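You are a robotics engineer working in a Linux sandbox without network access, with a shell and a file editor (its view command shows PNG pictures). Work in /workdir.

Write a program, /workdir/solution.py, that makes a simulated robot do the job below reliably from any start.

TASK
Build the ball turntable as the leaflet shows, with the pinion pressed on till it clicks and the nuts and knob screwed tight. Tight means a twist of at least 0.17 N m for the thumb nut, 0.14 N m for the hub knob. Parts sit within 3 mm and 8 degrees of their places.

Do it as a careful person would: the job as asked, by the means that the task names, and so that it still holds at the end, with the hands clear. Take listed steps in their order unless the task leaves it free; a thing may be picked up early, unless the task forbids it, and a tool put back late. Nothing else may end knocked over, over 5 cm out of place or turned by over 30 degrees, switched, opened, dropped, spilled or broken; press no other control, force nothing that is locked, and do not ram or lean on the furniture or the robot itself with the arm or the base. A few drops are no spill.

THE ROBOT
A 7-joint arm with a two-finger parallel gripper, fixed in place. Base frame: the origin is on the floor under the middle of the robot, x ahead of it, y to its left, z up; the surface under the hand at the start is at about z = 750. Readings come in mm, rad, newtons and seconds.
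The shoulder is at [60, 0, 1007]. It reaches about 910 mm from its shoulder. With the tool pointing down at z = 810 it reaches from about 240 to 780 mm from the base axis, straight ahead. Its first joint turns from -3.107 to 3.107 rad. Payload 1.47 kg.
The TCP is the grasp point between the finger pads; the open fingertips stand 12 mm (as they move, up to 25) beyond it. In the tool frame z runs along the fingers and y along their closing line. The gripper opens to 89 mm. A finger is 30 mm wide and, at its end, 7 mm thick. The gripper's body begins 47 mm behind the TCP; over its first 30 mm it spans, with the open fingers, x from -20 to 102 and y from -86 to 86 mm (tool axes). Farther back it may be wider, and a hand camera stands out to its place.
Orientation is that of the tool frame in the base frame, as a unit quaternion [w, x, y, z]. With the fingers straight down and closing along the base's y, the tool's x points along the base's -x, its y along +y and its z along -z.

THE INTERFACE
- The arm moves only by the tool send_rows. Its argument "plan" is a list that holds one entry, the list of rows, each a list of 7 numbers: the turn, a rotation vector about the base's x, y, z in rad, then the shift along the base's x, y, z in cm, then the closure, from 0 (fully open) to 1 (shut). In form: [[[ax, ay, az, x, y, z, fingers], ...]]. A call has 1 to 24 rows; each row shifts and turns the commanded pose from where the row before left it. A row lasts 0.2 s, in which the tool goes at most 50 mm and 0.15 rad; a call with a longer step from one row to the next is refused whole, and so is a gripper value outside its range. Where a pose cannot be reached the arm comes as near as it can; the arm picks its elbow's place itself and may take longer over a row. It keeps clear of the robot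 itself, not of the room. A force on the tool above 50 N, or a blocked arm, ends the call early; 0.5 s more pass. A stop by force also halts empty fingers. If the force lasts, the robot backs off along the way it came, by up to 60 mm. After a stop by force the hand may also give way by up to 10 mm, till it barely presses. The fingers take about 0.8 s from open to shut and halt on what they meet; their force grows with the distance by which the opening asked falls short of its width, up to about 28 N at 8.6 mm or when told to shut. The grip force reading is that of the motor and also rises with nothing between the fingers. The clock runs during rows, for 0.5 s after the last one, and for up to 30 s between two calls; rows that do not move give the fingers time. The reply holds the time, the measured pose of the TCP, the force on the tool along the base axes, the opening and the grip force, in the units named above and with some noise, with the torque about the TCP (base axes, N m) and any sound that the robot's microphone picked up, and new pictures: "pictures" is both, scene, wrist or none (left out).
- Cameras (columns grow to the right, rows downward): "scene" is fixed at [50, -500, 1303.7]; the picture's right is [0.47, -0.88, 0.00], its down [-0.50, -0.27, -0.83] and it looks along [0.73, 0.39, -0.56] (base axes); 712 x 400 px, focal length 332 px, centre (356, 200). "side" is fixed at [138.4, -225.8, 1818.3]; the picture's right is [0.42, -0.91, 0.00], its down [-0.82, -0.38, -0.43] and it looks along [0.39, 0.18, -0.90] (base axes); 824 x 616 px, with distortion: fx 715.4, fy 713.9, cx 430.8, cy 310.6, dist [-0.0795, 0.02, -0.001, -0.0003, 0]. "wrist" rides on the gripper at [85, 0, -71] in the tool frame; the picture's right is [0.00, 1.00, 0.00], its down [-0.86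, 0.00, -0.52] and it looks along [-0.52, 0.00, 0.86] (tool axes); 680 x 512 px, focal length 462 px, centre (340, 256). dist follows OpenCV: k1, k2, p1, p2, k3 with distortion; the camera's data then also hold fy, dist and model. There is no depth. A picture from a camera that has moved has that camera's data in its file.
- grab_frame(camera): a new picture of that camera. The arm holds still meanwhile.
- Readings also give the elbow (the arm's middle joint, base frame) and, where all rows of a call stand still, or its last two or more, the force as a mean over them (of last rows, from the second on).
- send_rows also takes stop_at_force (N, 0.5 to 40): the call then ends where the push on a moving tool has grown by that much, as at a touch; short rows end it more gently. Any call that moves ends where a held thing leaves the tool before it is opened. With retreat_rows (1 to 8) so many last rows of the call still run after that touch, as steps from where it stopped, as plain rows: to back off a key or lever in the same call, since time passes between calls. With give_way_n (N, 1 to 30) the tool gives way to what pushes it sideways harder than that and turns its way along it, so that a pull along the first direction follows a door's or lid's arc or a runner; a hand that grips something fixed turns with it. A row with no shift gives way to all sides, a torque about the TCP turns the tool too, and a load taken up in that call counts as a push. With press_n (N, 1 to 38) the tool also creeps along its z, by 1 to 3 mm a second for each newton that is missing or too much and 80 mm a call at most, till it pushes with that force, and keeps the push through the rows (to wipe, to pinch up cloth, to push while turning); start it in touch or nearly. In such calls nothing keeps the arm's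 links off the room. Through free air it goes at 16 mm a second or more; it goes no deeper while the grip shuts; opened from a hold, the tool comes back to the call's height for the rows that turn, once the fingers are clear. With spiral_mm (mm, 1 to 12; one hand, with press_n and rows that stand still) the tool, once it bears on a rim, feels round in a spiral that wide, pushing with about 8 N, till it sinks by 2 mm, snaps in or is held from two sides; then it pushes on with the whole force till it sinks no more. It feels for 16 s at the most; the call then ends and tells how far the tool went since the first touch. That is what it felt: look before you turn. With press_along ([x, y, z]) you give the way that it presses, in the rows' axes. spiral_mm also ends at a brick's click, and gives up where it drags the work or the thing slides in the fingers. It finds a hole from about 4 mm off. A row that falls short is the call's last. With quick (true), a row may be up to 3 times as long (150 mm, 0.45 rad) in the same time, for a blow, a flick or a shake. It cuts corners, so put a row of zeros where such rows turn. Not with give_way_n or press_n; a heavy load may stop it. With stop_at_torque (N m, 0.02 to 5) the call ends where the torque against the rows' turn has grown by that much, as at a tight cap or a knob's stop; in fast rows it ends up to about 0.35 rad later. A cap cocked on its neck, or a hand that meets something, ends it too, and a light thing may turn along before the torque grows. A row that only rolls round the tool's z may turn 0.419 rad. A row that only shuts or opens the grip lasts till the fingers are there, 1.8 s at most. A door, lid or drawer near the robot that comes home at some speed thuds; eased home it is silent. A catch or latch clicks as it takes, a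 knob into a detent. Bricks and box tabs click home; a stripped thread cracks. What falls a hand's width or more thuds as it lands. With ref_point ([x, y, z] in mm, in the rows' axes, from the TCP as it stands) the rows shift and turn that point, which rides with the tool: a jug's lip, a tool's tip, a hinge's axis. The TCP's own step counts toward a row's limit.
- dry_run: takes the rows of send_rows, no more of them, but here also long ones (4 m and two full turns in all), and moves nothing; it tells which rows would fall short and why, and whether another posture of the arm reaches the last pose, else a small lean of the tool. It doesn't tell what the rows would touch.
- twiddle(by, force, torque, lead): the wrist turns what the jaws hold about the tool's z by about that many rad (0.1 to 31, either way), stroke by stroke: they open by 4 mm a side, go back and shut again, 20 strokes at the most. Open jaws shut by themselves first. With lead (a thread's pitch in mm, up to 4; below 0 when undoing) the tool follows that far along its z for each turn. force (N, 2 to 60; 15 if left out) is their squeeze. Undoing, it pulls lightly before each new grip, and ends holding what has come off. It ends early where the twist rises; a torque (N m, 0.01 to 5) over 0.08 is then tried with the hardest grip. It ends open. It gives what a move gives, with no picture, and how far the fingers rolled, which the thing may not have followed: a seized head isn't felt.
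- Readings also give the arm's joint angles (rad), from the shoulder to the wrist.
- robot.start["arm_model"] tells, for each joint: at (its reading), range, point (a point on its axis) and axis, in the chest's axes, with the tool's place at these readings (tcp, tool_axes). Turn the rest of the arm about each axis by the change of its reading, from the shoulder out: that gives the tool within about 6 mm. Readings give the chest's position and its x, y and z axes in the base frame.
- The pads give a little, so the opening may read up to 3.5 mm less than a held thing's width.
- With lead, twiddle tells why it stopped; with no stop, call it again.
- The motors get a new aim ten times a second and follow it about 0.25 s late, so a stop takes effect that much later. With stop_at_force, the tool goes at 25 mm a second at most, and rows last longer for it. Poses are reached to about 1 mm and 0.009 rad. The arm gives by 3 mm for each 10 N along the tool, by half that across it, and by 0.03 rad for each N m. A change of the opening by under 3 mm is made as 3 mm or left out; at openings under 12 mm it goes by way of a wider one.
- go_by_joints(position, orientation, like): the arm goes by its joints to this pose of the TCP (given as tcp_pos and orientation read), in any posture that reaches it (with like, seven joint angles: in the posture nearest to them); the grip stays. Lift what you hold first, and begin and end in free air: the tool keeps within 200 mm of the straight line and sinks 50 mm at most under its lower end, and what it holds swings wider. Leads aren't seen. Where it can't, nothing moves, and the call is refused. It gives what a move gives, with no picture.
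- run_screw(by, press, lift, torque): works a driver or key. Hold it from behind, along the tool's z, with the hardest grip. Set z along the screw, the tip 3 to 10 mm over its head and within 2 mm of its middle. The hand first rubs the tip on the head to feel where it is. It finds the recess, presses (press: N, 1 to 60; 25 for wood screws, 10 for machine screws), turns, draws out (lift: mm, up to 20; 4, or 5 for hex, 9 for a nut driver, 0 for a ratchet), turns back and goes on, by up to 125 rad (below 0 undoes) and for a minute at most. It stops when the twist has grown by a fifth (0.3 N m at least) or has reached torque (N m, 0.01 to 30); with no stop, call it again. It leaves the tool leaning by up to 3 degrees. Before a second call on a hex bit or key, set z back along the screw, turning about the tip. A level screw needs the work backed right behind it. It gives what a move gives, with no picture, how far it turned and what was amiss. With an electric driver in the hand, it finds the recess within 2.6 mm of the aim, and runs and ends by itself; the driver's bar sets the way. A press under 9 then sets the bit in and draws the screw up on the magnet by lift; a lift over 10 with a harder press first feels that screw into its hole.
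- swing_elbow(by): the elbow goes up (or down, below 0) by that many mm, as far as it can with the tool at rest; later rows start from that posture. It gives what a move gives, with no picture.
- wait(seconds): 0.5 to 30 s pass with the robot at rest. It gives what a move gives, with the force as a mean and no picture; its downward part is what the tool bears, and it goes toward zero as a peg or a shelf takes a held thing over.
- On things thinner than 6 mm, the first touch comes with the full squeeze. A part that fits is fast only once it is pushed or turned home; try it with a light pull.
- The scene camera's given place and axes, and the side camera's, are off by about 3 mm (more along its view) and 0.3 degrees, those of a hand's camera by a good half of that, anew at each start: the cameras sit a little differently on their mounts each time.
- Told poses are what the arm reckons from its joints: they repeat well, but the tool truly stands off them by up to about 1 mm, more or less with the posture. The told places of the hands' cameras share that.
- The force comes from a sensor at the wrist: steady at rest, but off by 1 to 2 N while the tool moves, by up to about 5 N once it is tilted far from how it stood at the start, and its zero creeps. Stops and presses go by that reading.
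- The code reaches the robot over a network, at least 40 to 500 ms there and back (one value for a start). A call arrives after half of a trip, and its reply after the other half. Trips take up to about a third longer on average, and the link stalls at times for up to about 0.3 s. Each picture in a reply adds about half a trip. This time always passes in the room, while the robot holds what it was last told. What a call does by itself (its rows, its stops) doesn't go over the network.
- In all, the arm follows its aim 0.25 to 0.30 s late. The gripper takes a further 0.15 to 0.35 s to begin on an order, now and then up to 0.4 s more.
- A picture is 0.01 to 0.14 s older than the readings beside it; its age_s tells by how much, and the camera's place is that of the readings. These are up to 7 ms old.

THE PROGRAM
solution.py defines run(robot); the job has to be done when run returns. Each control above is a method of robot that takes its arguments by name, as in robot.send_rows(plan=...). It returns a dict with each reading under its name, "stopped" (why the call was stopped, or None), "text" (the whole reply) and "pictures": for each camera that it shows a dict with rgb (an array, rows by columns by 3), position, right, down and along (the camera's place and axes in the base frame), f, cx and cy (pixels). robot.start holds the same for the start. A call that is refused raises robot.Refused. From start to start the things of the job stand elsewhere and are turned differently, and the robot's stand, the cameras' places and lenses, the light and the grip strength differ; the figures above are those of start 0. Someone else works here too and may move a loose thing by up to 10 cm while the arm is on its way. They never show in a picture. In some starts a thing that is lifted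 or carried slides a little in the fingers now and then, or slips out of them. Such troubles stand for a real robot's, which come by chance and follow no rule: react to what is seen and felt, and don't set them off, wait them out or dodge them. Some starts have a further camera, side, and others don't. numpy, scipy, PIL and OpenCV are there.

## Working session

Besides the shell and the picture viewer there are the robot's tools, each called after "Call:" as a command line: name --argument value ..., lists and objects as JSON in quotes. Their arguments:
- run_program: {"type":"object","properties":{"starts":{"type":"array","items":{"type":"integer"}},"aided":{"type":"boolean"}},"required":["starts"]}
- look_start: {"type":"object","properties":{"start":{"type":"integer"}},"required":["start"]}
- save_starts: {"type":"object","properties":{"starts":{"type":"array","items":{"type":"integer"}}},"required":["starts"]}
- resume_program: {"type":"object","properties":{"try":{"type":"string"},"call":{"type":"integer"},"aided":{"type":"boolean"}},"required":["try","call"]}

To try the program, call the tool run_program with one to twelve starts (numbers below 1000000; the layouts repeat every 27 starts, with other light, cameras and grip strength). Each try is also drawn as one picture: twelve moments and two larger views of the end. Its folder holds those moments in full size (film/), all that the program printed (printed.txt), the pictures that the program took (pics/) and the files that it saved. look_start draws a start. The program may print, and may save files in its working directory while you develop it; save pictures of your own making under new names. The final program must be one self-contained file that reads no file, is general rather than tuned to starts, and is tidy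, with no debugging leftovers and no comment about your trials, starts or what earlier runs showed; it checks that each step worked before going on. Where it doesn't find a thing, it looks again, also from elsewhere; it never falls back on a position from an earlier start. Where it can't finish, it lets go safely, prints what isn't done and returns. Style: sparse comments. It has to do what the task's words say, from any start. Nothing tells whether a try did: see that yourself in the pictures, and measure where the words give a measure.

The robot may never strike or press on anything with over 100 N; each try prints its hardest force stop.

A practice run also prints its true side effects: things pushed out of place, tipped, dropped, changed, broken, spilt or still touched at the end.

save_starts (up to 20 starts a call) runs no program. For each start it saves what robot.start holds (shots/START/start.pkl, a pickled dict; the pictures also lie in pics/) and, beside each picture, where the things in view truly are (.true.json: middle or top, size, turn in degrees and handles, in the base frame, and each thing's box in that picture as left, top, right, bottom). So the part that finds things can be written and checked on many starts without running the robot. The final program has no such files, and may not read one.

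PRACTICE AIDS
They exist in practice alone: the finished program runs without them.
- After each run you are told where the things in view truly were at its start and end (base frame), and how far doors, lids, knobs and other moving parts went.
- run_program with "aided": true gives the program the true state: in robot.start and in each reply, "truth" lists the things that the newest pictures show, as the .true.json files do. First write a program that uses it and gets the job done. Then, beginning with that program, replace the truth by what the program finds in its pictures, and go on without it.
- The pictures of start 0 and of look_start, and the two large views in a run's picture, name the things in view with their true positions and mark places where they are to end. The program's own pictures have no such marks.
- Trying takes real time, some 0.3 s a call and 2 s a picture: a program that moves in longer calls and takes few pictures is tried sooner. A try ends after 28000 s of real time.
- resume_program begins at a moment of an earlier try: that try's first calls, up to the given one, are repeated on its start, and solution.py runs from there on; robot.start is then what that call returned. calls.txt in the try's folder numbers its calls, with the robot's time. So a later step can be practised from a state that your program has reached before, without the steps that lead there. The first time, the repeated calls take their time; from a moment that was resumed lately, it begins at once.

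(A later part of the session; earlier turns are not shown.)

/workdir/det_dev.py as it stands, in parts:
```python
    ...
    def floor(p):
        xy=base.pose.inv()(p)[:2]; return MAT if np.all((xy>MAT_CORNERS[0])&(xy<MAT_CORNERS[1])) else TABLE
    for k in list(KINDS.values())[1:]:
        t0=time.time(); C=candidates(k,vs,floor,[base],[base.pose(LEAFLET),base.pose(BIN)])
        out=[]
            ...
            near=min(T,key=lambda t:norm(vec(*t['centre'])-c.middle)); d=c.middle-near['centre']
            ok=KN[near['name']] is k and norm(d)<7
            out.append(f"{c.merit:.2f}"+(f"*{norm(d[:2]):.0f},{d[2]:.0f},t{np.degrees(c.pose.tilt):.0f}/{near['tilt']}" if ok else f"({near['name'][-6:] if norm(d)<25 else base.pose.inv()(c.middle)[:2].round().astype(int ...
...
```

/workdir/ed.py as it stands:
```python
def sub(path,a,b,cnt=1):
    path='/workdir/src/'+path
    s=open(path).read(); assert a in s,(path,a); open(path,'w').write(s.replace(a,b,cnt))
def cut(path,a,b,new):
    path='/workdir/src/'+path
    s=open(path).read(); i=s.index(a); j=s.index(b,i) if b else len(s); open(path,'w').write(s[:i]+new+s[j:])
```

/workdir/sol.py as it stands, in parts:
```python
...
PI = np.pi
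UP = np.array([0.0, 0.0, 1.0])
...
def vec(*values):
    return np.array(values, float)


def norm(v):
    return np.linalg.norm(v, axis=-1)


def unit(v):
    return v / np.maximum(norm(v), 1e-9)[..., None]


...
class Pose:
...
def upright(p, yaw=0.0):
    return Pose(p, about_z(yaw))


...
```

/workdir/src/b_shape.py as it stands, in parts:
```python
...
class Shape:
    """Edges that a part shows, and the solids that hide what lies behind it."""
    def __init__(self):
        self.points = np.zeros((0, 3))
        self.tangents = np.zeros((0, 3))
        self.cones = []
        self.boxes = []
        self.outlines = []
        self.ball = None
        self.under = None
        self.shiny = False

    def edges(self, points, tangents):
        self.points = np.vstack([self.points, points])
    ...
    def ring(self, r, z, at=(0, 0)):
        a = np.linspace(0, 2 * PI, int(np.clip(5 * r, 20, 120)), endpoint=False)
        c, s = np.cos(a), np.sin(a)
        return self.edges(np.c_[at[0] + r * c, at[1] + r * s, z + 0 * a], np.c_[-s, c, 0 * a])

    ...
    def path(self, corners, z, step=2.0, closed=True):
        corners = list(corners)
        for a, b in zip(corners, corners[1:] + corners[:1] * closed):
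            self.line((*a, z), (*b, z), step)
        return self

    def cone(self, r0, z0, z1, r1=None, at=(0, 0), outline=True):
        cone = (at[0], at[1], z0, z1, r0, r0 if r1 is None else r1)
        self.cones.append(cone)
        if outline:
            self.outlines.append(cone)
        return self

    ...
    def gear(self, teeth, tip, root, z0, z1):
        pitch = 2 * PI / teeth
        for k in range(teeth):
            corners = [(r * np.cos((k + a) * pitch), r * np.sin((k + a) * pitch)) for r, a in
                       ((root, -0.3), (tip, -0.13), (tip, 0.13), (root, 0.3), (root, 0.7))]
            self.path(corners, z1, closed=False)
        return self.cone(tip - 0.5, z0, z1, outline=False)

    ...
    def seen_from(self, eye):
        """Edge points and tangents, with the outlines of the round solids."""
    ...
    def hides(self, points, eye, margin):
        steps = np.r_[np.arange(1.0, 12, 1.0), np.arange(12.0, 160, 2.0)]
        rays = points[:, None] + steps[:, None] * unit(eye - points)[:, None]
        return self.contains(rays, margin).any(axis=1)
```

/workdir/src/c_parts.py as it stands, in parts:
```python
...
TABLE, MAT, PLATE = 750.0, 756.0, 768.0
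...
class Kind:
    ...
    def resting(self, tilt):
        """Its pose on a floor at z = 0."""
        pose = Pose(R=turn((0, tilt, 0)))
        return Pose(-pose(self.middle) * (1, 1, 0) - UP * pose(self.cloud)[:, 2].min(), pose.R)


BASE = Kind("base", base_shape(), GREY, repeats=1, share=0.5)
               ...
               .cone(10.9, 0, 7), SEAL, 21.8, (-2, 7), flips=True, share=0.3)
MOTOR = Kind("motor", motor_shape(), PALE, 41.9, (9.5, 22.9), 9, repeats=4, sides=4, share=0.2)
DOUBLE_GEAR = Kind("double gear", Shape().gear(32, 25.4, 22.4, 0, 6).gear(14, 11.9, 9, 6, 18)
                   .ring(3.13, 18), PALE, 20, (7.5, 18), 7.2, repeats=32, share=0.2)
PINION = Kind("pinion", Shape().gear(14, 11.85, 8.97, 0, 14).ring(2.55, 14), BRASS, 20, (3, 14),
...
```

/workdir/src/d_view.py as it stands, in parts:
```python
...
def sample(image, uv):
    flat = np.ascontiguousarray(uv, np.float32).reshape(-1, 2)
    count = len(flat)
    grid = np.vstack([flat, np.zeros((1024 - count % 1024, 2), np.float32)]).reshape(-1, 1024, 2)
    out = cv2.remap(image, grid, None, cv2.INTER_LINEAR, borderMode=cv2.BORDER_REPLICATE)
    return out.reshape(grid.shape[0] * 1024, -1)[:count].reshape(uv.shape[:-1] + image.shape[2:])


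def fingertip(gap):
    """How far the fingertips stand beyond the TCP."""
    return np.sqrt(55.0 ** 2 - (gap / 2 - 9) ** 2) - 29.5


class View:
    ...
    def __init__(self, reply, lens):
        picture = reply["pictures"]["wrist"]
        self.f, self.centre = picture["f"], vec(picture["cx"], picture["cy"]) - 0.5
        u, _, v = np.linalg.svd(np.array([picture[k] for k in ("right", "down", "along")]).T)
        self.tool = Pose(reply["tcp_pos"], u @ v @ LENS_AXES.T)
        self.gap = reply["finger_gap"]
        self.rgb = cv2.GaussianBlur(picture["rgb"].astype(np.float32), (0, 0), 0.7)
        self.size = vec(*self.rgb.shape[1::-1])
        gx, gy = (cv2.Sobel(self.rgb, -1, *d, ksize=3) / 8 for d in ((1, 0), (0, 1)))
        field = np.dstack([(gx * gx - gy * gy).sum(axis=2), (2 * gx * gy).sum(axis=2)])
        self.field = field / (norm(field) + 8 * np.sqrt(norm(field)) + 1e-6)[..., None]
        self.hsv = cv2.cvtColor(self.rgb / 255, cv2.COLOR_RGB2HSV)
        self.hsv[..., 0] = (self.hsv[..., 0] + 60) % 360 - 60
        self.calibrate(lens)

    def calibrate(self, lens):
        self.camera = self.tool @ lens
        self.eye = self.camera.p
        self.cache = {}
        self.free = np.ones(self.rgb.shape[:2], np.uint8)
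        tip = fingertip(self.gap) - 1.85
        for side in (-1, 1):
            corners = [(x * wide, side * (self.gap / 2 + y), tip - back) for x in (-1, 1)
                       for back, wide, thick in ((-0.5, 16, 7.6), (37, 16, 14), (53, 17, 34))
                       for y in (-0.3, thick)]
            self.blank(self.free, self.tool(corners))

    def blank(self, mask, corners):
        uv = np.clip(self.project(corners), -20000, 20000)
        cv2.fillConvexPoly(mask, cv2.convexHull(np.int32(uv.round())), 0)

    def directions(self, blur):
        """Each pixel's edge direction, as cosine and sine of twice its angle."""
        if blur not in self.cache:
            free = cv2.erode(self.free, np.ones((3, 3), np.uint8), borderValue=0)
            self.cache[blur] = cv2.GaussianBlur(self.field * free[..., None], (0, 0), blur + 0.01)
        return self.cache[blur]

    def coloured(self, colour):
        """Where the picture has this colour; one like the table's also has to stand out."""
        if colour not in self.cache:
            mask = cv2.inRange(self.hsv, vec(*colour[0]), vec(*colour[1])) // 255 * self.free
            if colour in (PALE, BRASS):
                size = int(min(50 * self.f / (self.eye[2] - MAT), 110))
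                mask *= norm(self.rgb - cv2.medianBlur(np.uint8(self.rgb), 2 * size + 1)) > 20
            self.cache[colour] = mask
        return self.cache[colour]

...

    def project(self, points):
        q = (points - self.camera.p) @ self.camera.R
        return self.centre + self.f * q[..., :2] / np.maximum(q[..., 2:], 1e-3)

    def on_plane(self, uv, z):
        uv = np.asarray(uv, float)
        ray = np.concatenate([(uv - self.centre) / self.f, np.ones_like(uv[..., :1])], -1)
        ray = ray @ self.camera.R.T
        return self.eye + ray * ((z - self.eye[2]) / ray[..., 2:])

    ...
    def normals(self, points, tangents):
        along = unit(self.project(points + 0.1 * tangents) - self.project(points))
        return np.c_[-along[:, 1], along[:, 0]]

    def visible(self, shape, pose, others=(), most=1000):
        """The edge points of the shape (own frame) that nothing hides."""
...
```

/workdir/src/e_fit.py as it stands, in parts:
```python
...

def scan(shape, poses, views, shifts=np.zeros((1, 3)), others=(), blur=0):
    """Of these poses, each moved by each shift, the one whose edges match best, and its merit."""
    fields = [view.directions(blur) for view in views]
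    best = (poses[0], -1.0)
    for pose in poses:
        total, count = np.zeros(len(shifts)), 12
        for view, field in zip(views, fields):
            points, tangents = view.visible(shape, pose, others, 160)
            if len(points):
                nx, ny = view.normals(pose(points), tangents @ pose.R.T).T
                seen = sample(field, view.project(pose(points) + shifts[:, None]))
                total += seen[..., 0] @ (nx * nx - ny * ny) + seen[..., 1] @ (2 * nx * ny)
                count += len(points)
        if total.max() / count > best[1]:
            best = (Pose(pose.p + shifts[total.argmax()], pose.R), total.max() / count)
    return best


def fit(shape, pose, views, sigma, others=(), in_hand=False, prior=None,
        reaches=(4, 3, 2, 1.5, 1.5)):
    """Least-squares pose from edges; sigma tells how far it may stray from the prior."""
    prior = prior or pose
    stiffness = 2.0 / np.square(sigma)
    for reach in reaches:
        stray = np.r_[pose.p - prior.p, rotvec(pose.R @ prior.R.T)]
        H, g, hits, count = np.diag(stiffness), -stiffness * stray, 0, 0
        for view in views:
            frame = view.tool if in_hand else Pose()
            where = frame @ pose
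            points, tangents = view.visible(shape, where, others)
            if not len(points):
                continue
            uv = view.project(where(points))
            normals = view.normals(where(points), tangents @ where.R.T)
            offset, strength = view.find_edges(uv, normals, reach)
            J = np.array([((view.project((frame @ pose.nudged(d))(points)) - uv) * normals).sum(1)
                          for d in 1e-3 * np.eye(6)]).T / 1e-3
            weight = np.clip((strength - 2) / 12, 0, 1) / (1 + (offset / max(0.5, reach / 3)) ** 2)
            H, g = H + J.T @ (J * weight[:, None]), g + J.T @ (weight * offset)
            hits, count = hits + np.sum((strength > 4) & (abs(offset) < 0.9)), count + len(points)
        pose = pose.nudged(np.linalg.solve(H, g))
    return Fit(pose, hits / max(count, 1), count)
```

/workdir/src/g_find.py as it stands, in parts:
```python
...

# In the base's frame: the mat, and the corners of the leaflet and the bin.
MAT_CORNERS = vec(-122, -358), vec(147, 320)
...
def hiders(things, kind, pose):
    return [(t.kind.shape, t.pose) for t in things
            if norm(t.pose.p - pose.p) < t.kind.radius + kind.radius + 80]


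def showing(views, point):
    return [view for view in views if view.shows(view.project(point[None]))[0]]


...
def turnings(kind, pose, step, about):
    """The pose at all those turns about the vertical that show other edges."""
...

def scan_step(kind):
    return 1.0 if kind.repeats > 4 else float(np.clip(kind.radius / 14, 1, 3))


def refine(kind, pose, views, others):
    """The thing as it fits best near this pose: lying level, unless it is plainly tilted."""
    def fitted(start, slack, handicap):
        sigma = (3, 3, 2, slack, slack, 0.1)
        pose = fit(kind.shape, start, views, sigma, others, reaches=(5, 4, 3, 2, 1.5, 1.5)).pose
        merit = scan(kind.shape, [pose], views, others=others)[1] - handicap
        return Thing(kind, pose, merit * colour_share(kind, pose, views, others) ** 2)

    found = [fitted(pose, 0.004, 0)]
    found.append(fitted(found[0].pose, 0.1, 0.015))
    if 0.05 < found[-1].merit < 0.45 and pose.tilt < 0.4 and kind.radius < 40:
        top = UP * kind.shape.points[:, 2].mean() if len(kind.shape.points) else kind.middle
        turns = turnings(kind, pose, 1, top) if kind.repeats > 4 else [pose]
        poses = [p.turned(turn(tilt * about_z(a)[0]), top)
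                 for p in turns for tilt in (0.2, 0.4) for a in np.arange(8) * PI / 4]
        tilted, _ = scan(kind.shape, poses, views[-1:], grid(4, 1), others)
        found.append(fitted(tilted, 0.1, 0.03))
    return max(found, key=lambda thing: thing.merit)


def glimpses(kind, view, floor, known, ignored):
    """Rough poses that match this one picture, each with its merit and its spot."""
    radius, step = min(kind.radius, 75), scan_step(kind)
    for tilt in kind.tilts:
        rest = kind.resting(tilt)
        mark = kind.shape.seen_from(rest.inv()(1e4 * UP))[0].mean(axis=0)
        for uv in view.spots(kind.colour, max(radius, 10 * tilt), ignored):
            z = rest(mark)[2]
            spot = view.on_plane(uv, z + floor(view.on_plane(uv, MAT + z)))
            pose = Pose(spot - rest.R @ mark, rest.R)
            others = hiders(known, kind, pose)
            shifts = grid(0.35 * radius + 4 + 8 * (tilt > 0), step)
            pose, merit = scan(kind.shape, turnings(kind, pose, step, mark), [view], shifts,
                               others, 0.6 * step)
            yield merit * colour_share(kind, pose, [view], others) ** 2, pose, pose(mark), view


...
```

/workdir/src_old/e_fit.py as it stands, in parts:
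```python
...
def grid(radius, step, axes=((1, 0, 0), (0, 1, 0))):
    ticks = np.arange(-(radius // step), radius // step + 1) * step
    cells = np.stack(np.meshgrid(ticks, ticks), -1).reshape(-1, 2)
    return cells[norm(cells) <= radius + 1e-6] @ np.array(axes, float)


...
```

View /workdir/pics/m.jpg

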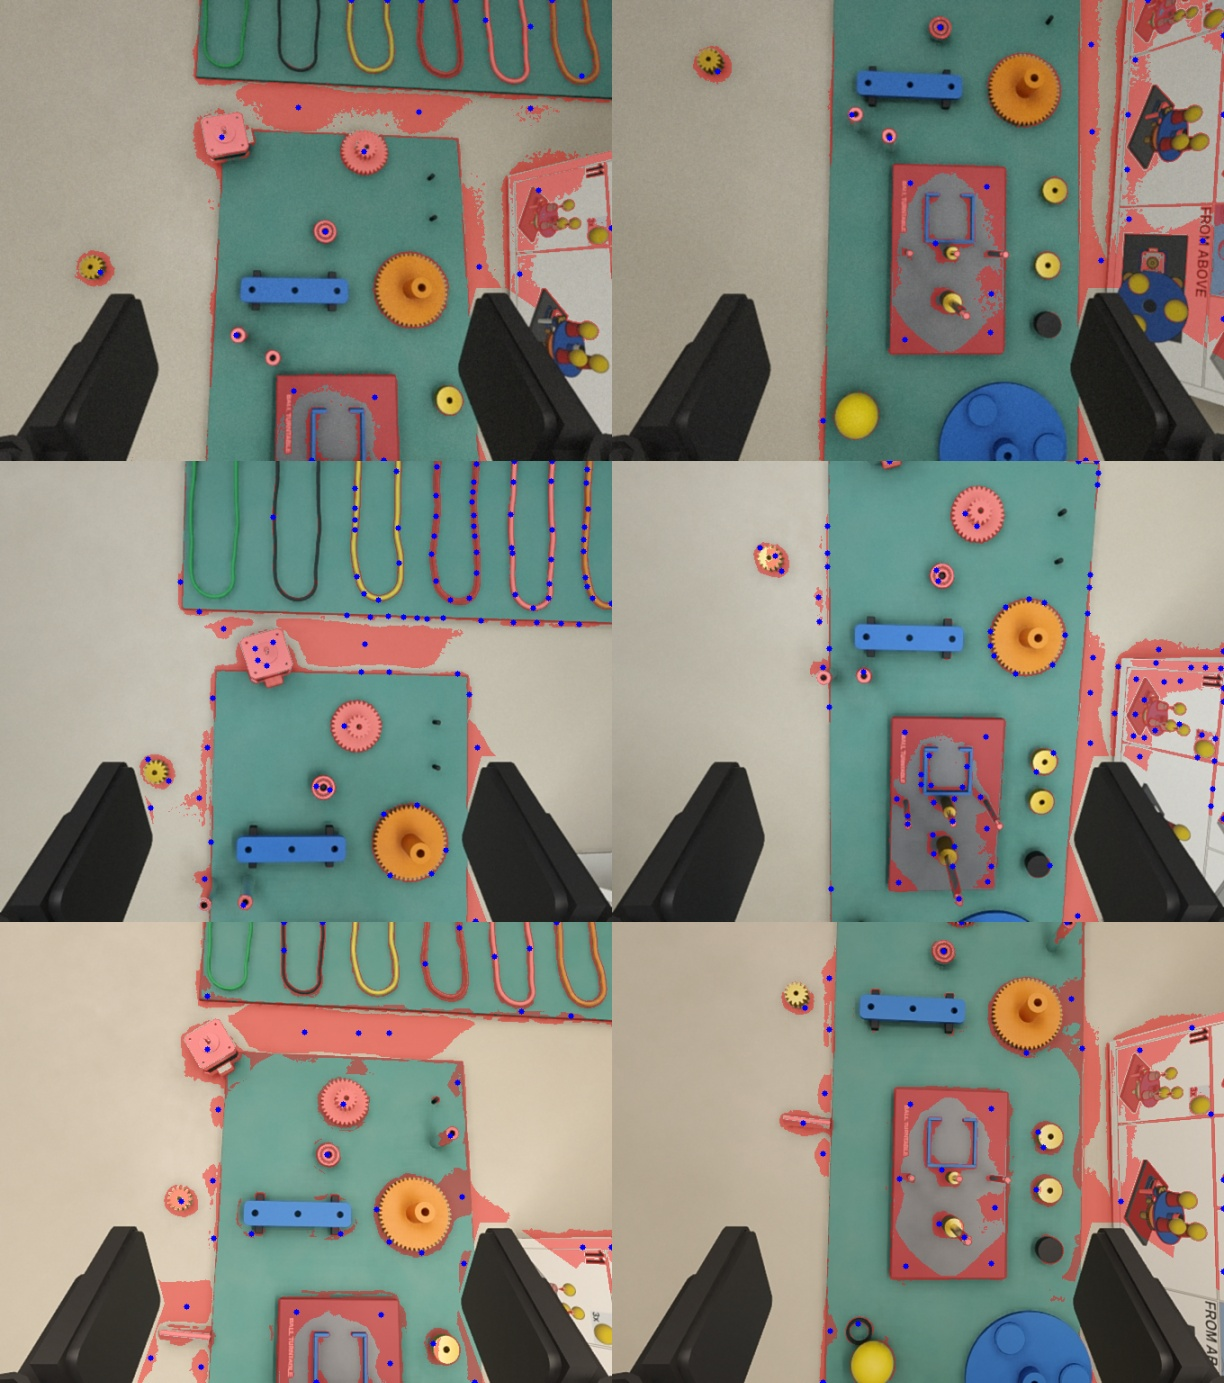

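```bash
cd /workdir && python3 - <<'E'
import sys; sys.path.insert(0,'/workdir')
from ed import *
sub('d_view.py','''def fingertip(gap):''','''def edge_field(rgb):
    """Each pixel's edge direction, as cosine and sine of twice its angle, faded where weak."""
    gx, gy = (cv2.Sobel(rgb, -1, *d, ksize=3) / 8 for d in ((1, 0), (0, 1)))
    field = np.dstack([(gx * gx - gy * gy).sum(axis=2), (2 * gx * gy).sum(axis=2)])
    return field / (norm(field) + 8 * np.sqrt(norm(field)) + 1e-6)[..., None]


def doubled(normals):
    nx, ny = normals.T
    return np.c_[nx * nx - ny * ny, 2 * nx * ny]


def fingertip(gap):''')
cut('d_view.py','        gx, gy = (cv2.Sobel(self.rgb','        self.hsv = cv2','')
cut('d_view.py','    def directions(','    def project(','''    def coloured(self, colour):
        return cv2.inRange(self.hsv, vec(*colour[0]), vec(*colour[1])) // 255

''')
sub('d_view.py','''        self.cache = {}
''','')
sub('d_view.py','''            self.blank(self.free, self.tool(corners))
''','''            self.blank(self.free, self.tool(corners))
        inner = cv2.erode(self.free, np.ones((3, 3), np.uint8), borderValue=0)
        self.field = edge_field(self.rgb) * inner[..., None]
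''')
cut('e_fit.py','def scan(','def fit(','''def scan(shape, poses, views, shifts=np.zeros((1, 3)), others=()):
    """Of these poses, each moved by each shift, the one whose edges match best, and its merit."""
    best = (poses[0], -1.0)
    for pose in poses:
        total, count = np.zeros(len(shifts)), 12
        for view in views:
            points, tangents = view.visible(shape, pose, others, 200)
            if len(points):
                expected = doubled(view.normals(pose(points), tangents @ pose.R.T))
                seen = sample(view.field, view.project(pose(points) + shifts[:, None]))
                total, count = total + (seen * expected).sum(axis=(1, 2)), count + len(points)
        if total.max() / count > best[1]:
            best = (Pose(pose.p + shifts[total.argmax()], pose.R), total.max() / count)
    return best


''')
sub('b_shape.py','''        self.shiny = False
''','''        self.shiny = False
        self.toothless = None
''')
sub('b_shape.py','''        return self.cone(tip - 0.5, z0, z1, outline=False)''','''        self.toothless = (self.toothless or Shape()).ring((tip + root) / 2, z1)
        return self.cone(tip - 0.5, z0, z1, outline=False)''')
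cut('g_find.py','def scan_step(','def refine(','')
cut('g_find.py','def glimpses(',None,'''def glimpses(kind, tilt, view, ignored):
    """Rough poses on the mat's level, with merits, from a top-down warp of the picture."""
    step = np.clip(kind.radius / 12, 1.5 if kind.repeats else 1, 3)
    rest, shape = kind.resting(tilt), kind.shape.toothless or kind.shape
    points, tangents = shape.seen_from(1e4 * rest.R[2])
    shown = ~shape.hides(points, 1e4 * rest.R[2], -0.25)
    level = np.percentile(rest(points[shown])[:, 2], 55, method="nearest")
    shown &= abs(rest(points)[:, 2] - level) < 8

    corners = view.on_plane(view.size * [(0, 0), (0, 1), (1, 0), (1, 1)], MAT + level)
    xs, ys = (np.arange(max(corners[:, k].min(), low), min(corners[:, k].max(), high), step)
              for k, (low, high) in enumerate(WORKSPACE))
    uv = view.project(np.stack(np.meshgrid(xs, ys, MAT + level), -1)[:, :, 0])
    usable = cv2.erode(view.free, np.ones((5, 5), np.uint8), borderValue=0)
    for hull in ignored:
        view.blank(usable, hull)
    usable = np.float32(sample(usable, uv))
    blur = (step - 0.95) * view.f / (view.eye[2] - MAT)
    field = edge_field(sample(cv2.GaussianBlur(view.rgb, (0, 0), blur), uv)) * usable[..., None]
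    tint = usable * sample(view.coloured(kind.colour), uv)
    tint = cv2.GaussianBlur(tint, (0, 0), 0.4 * min(kind.radius, 30) / step)

    poses = [rest] if kind.shape.toothless and not tilt else turnings(kind, rest, step, kind.middle)
    half, merits = int(max(kind.radius, kind.height) / step) + 2, []
    for pose in poses:
        kernel = np.zeros((2, 2 * half + 1, 2 * half + 1), np.float32)
        col, row = np.int32(np.round(pose(points[shown])[:, :2] / step + half)).T
        expected = -doubled(unit((tangents[shown] @ pose.R.T)[:, :2])) / shown.sum()
        for k in (0, 1):
            np.add.at(kernel[k], (row, col), expected[:, k])
        merits.append(sum(cv2.filter2D(field[..., k], -1, kernel[k], borderType=cv2.BORDER_CONSTANT)
                          for k in (0, 1)))
    merit = np.max(merits, axis=0) * np.minimum(tint / kind.share, 1)
    peaks = (merit > 0.12) & (merit == cv2.dilate(merit, np.ones((9, 9), np.uint8)))
    for row, col in zip(*np.nonzero(peaks)):
        pose = poses[np.argmax([m[row, col] for m in merits])]
        spot = vec(xs[col], ys[row], MAT + level)
        yield merit[row, col], Pose(pose.p + spot - level * UP, pose.R), spot, view


def candidates(kind, views, floor, known=(), ignored=(), most=7):
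    """Things of this kind that the views may show, the likeliest first."""
    found = []
    for tilt in kind.tilts:
        rough, spots = [g for view in views for g in glimpses(kind, tilt, view, ignored)], []
        for _, pose, spot, view in sorted(rough, key=lambda glimpse: -glimpse[0]):
            if len(spots) == most or any(norm(spot - s) < 0.5 * kind.radius + 9 for s in spots):
                continue
            spots.append(spot)
            ray = (view.eye - spot) / (view.eye - spot)[2]
            pose = Pose(pose.p + (floor(spot) - MAT) * ray, pose.R)
            others = hiders(known, kind, pose)
            pose, _ = scan(kind.shape, tooth_turns(kind, pose), [view], grid(3, 1), others)
            seen = [v for v in showing(views, spot) if v is not view] + [view]
            if len(seen) > 1:
                pose, _ = scan(kind.shape, [pose], seen, np.arange(-7.5, 14, 1.5)[:, None] * ray,
                               others)
            thing = refine(kind, pose, seen, others)
            sunk = floor(thing.pose.p) - thing.pose(kind.cloud)[:, 2].min()
            thing.merit *= 1 - np.clip((sunk - 8) / 6, 0, 0.7) * (kind is not BASE)
            found.append(thing)
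    return sorted(found, key=lambda thing: -thing.merit)
''')
sub('g_find.py','''def refine(''','''def tooth_turns(kind, pose):
    steps = np.arange(4) * PI / 2 / kind.repeats if kind.shape.toothless else [0]
    return [pose @ upright((0, 0, 0), a) for a in steps]


def refine(''')
sub('g_find.py','''        turns = turnings(kind, pose, 1, top) if kind.repeats > 4 else [pose]
''','')
sub('g_find.py','for p in turns for tilt','for p in tooth_turns(kind, pose) for tilt')
sub('g_find.py','''# In the base's frame: the mat''','''WORKSPACE = (230, 860), (-580, 620)
# In the base's frame: the mat''')
sub('g_find.py','''BIN = ''','''PLATE_BOX = list(itertools.product((-58, 58), (-102, 89), (-12, 8)))
BIN = ''')
sub('c_parts.py','''sides=4, share=0.2)''','''sides=4)''')
sub('c_parts.py','''repeats=32, share=0.2)''','''repeats=32)''')
E
sed -i 's/base.pose(BIN)\]/base.pose(BIN),base.pose(PLATE_BOX)]/; s/norm(d)<7/norm(d)<10/' det_dev.py
sh build.sh; time (python3 det_dev.py 8 3 0 5 9 12 > /tmp/o1 &  python3 det_dev.py 21 20 2 17 24 26 >/tmp/o2; wait); cat /tmp/o1 /tmp/o2
```

```text
== 8 base [ 0.11  0.   -0.45] -0.2 [0.62, 0.1, 0.08, 0.08] 4s
earing 0.82*1,-0,t0/0 0.38( stand) | motor 0.55*5,-5,t7/9 0.14([-43 419]) | e gear 0.41*1,0,t0/0 -0.01([-150  187]) | pinion 0.59([-160  182]) 0.25(mb nut) | g gear 0.49*1,0,t0/0 | r tube 0.48*1,-0,t0/0 0.42*5,1,t90/90 0.34(tepperL) 0.28(tepper) 0.27([ 163 -350]L) | bridge 0.80*0,0,t0/0 0.14([  35 -202]) | mb nut 0.82*1,0,t0/0 0.82*1,1,t0/0 0.33(e ball) | latter 0.60*1,-1,t0/0 0.15([ 111 -163]) | knob 0.67([102 -71]) 0.15([ -87 -228]) |  stand 0.70*0,-0,t0/0 0.70*0,-1,t0/0 0.61*3,-4,t12/12 0.19( stand) | ball 0.81*0,-0,t0/0 0.80*1,-0,t0/12 0.68*0,-2,t0/0 | 
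== 3 base [-0.65  0.33 -0.65] -0.0 [0.61, 0.14, 0.1, 0.05] 4s
earing 0.79*1,-1,t0/0 0.32( stand) | motor 0.54*4,-4,t0/0 0.18(e gear) | e gear 0.21*1,0,t0/0 0.01([-240  171]) | pinion 0.44([-243  189]) 0.23(mb nut) | g gear 0.29*1,0,t0/0 | r tube 0.66*0,-0,t0/0 0.65*1,-0,t0/0 0.36(tepper) 0.32(tepperL) 0.27([-125  352]L) | bridge 0.78*1,0,t0/0 0.14(latter) | mb nut 0.81*1,0,t0/0 0.80*1,-0,t0/0 0.36([-243  189]) | latter 0.54*0,-1,t0/0 0.10([ 105 -198]) | knob 0.62([102 -72]) 0.20([-121 -692]) |  stand 0.67*0,0,t0/0 0.67*0,-0,t0/0 0.56*1,-4,t9/10 0.20( stand) | ball 0.78*0,0,t0/0 0.67*1,-1,t0/0 0.64*1,-3,t0/0 0.03(mb nut) | 
== 0 base [-0.04  1.86  0.73] -0.0 [0.62, 0.11, 0.08, 0.08] 4s
earing 0.85*1,2,t0/0 0.34( stand) | motor 0.59*4,2,t0/0 0.08([-146  327]) | e gear 0.63*1,2,t0/0 -0.02([-81 372]) | pinion 0.63([-113  216]) 0.23(mb nut) | g gear 0.50*1,2,t0/0 | r tube 0.65*1,0,t0/0 0.50*1,-0,t0/0 0.39([183 605]) 0.39(earing) 0.27([-106  217]) | bridge 0.79*1,1,t0/0 0.18(latter) | mb nut 0.81*2,2,t0/0 0.81*1,1,t0/0 0.26([-114  217]) | latter 0.55*2,-0,t0/0 0.18([  84 -238]) | knob 0.66([102 -71]) 0.07([-63 616]) |  stand 0.67*2,-1,t0/0 0.66*1,-1,t0/0 0.66*1,-1,t0/0 0.10( stand) | ball 0.80*1,0,t0/0 0.75*1,-1,t0/0 0.68*1,-4,t0/0 0.01(mb nut) | 
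== 5 base [ 0.19 -0.99 -0.72] -0.1 [0.64, 0.12, 0.1, 0.07] 4s
earing 0.85*1,-0,t0/0 0.36( stand) | motor 0.57*3,-0,t0/0 0.13(e gear) | e gear 0.56*1,-1,t0/0 0.00([-222  181]) | pinion 0.51([-229  196]) 0.26(mb nut) | g gear 0.39*1,1,t0/0 | r tube 0.60(earing) 0.56*1,-1,t0/0 0.48*2,-0,t0/0 0.40([180 603]) 0.34([-151  426]L) | bridge 0.81*1,0,t0/0 0.16(latter) | mb nut 0.82*2,0,t0/0 0.81*1,2,t0/0 0.44([-229  196]) | latter 0.57*2,0,t0/0 0.20([  82 -158]) | knob 0.66([103 -72]) 0.07([-24 615]) |  stand 0.68*1,2,t0/0 0.67*1,1,t0/0 0.67*1,1,t0/0 0.10( stand) | ball 0.77*2,-0,t0/0 0.72*1,1,t0/0 0.72*2,-1,t0/0 0.02(mb nut) | 
== 9 base [ 0.32  0.75 -0.55] -0.0 [0.63, 0.21, 0.1, 0.04] 4s
earing 0.80*1,-0,t0/0 0.36( stand) | motor 0.60*4,-0,t7/10 0.09([-29 369]) | e gear 0.52*0,0,t0/0 -0.00([-174  251]) | pinion 0.54([-177  241]) 0.23(mb nut) | g gear 0.47*1,0,t0/0 | r tube 0.60*0,-1,t2/0 0.53*0,-2,t0/0 0.31(tepper) 0.30([239 627]L) 0.28([197 627]L) | bridge 0.80*0,0,t0/0 0.18(latter) | mb nut 0.82*0,1,t0/0 0.81*1,1,t0/0 0.34([-176  240]) | latter 0.58*1,-1,t0/0 0.10([  82 -157]) | knob 0.70([102 -71]) 0.07([-62 614]) |  stand 0.67*1,-2,t0/0 0.67*1,-1,t0/0 0.57*1,-1,t9/15 0.31([ 102 -345]) | ball 0.80*1,1,t0/0 0.72*1,-2,t0/0 0.67*1,-2,t0/0 0.03([-181  237]) | 
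== 12 base [-0.15  0.2  -0.43] 0.1 [0.62, 0.16, 0.13, 0.08] 4s
earing 0.85*1,0,t0/0 0.33( stand) | motor 0.59*4,-0,t0/0 0.12(e gear) | e gear 0.45*1,-1,t0/0 -0.01([-182  220]) | pinion 0.63([-171  227]) 0.23(mb nut) | g gear 0.50*0,0,t0/0 | r tube 0.53*1,0,t0/0 0.49*1,-1,t0/0 0.36(earing) 0.30(tepper) 0.26(tepperL) | bridge 0.80*0,1,t0/0 0.17(latter) | mb nut 0.81*0,-0,t0/0 0.81*0,-1,t0/0 0.27(e ball) | latter 0.56*0,-0,t0/0 0.10([  20 -151]) | knob 0.67([102 -72]) 0.06([ -88 -227]) |  stand 0.70*0,1,t0/0 0.69*0,0,t0/0 0.55*1,-1,t10/17 0.08( stand) | ball 0.80*0,1,t0/0 0.76*1,-1,t0/0 0.68*1,-2,t0/0 0.01(mb nut) | 
== 21 base [-1.28  2.11 -0.87] -0.0 [0.67, 0.18, 0.12, 0.07] 4s
earing 0.85*2,1,t0/0 0.30( stand) | motor 0.61*2,1,t9/10 0.07([-114  345]) | e gear 0.55*2,1,t0/0 -0.01([ 102 -367]) | pinion 0.19(mb nut) 0.19(mb nut) | g gear 0.60*2,-0,t0/0 | r tube 0.67*1,1,t5/0 0.54*2,-1,t0/0 0.31(tepperL) 0.29([-79 349]L) 0.25(tepperL) | bridge 0.81*2,0,t0/0 0.17(latter) | mb nut 0.74*2,0,t0/0 0.74*2,0,t0/0 0.48([-114  349]) | latter 0.57*2,-2,t0/0 0.12([  84 -242]) | knob 0.68([ 98 -86]) 0.01(earing) |  stand 0.69*2,-1,t0/0 0.68*2,-1,t0/0 0.55*1,-2,t9/16 0.14( stand) | ball 0.77*2,-0,t0/0 0.72*2,-2,t0/0 0.71*2,-2,t0/154 0.02(mb nut) | 
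== 20 base [ 0.91  0.98 -0.48] -0.2 [0.66, 0.17, 0.07, 0.01] 4s
earing 0.84*1,0,t0/0 0.38([ 159 -330]) | motor 0.62*4,0,t7/9 0.20(earing) | e gear 0.47*1,0,t0/0 -0.01([-152  206]) | pinion 0.58([-164  203]) 0.24(mb nut) | g gear 0.50*1,1,t0/0 | r tube 0.55*1,-0,t0/0 0.51*1,-0,t0/0 0.39([-19 231]) 0.38(tepper) 0.32(tepperL) | bridge 0.80*1,0,t0/0 0.19(latter) | mb nut 0.76*2,-0,t0/0 0.74*2,-1,t0/0 0.36([-164  204]) | latter 0.56*1,-0,t0/0 0.12([  78 -216]) | knob 0.65([103 -72]) 0.10([-22 617]) |  stand 0.68*1,-0,t0/0 0.67*1,-0,t0/0 0.65*2,-1,t0/0 0.15( stand) | ball 0.81*1,1,t0/0 0.78*1,-0,t0/0 0.71*0,-2,t0/0 0.06(mb nut) | 
== 2 base [-0.85  1.03 -0.26] -0.1 [0.66, 0.15, 0.13, 0.07] 4s
earing 0.86*1,0,t0/0 0.35( stand) | motor 0.59*4,0,t11/12 0.08(e gear) | e gear 0.60*1,-1,t0/0 0.01([-219  198]) | pinion 0.56([-223  213]) 0.24(mb nut) | g gear 0.57*1,0,t0/0 | r tube 0.54*1,-1,t0/0 0.48*1,-1,t0/0 0.34(tepperL) 0.24(tepper) 0.24(tepper) | bridge 0.80*1,1,t0/0 0.19(latter) | mb nut 0.82*1,-0,t0/0 0.82*1,-0,t0/0 0.30([-225  213]) | latter 0.57*1,-1,t1/0 0.22([ 121 -173]) | knob 0.68([102 -71]) 0.08([-21 618]) |  stand 0.68*1,-1,t0/0 0.68*1,-0,t0/0 0.58*0,-4,t10/10 0.24( stand) | ball 0.80*1,-0,t0/0 0.69*1,2,t0/0 0.67*2,-2,t0/0 0.01(mb nut) | 
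== 17 base [-0.06  0.53 -0.13] -0.1 [0.67, 0.19, 0.12, 0.09] 4s
earing 0.85*0,-1,t0/0 0.35( stand) | motor 0.61*3,-0,t0/0 0.10(e gear) | e gear 0.57*0,-1,t0/0 0.02([-228  277]) | pinion 0.57([-226  291]) 0.20(mb nut) | g gear 0.55*0,0,t0/0 | r tube 0.60*1,-0,t1/0 0.49*0,-1,t0/0 0.25(tepperL) 0.25(tepperL) 0.24([-127 -125]L) | bridge 0.81*0,-0,t0/0 0.20(latter) | mb nut 0.75*0,0,t0/0 0.75*0,0,t0/0 0.33(e ball) | latter 0.58*1,-1,t0/0 0.09([ 123 -207]) | knob 0.65([103 -72]) 0.04([ -87 -157]) |  stand 0.72*0,0,t0/0 0.69*0,0,t0/0 0.69*0,0,t0/0 0.08( stand) | ball 0.79*0,0,t0/128 0.77*0,-1,t0/0 0.73*0,-0,t0/0 0.02(mb nut) | 
== 24 base [ 1.2   2.43 -0.6 ] 0.1 [0.64, 0.19, 0.09, 0.07] 4s
earing 0.86*2,1,t0/0 0.35( stand) | motor 0.59*5,0,t0/7 0.09([ 85 672]) | e gear 0.66*2,1,t0/0 -0.04([  8 372]) | pinion 0.61([-134  212]) 0.25(mb nut) | g gear 0.62*2,1,t0/0 | r tube 0.58*2,1,t0/0 0.54*2,1,t0/0 0.28(tepper) 0.27([241 627]L) 0.26([197 627]L) | bridge 0.81*2,0,t0/0 0.17(latter) | mb nut 0.82*3,1,t0/0 0.81*3,0,t0/0 0.35([-134  212]) | latter 0.57*3,-1,t0/0 0.10([  84 -238]) | knob 0.71([102 -71]) 0.08([-21 614]) |  stand 0.69*2,-2,t0/0 0.68*3,-2,t0/0 0.67*2,-3,t0/0 0.24([ -15 -296]) | ball 0.77*2,-1,t0/0 0.72*1,-3,t0/0 0.70*2,-1,t0/76 0.01(mb nut) | 
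== 26 base [0.18 0.07 0.11] -0.2 [0.62, 0.19, 0.13, 0.11] 4s
earing 0.84*0,1,t0/0 0.32( stand) | motor 0.60*3,2,t0/0 0.11(e gear) | e gear 0.54*1,1,t0/0 0.00([-206  189]) | pinion 0.57([-204  201]) 0.22(mb nut) | g gear 0.48*0,1,t0/0 | r tube 0.50*0,0,t0/0 0.49*0,-0,t0/0 0.36(earing) 0.29(tepperL) 0.24(tepper) | bridge 0.79*0,1,t0/0 0.16(latter) | mb nut 0.81*1,0,t0/0 0.81*1,0,t0/0 0.31([-203  200]) | latter 0.55*1,0,t0/0 0.10([  82 -157]) | knob 0.65([103 -72]) 0.01(earing) |  stand 0.69*0,1,t0/0 0.67*1,-0,t0/0 0.57*1,-1,t13/15 0.06([  29 -303]) | ball 0.78*0,0,t0/0 0.74*1,-1,t0/0 0.66*2,-2,t0/0 0.02(mb nut) | 
real	1m52.762s
user	3m40.660s
sys	0m1.167s
```

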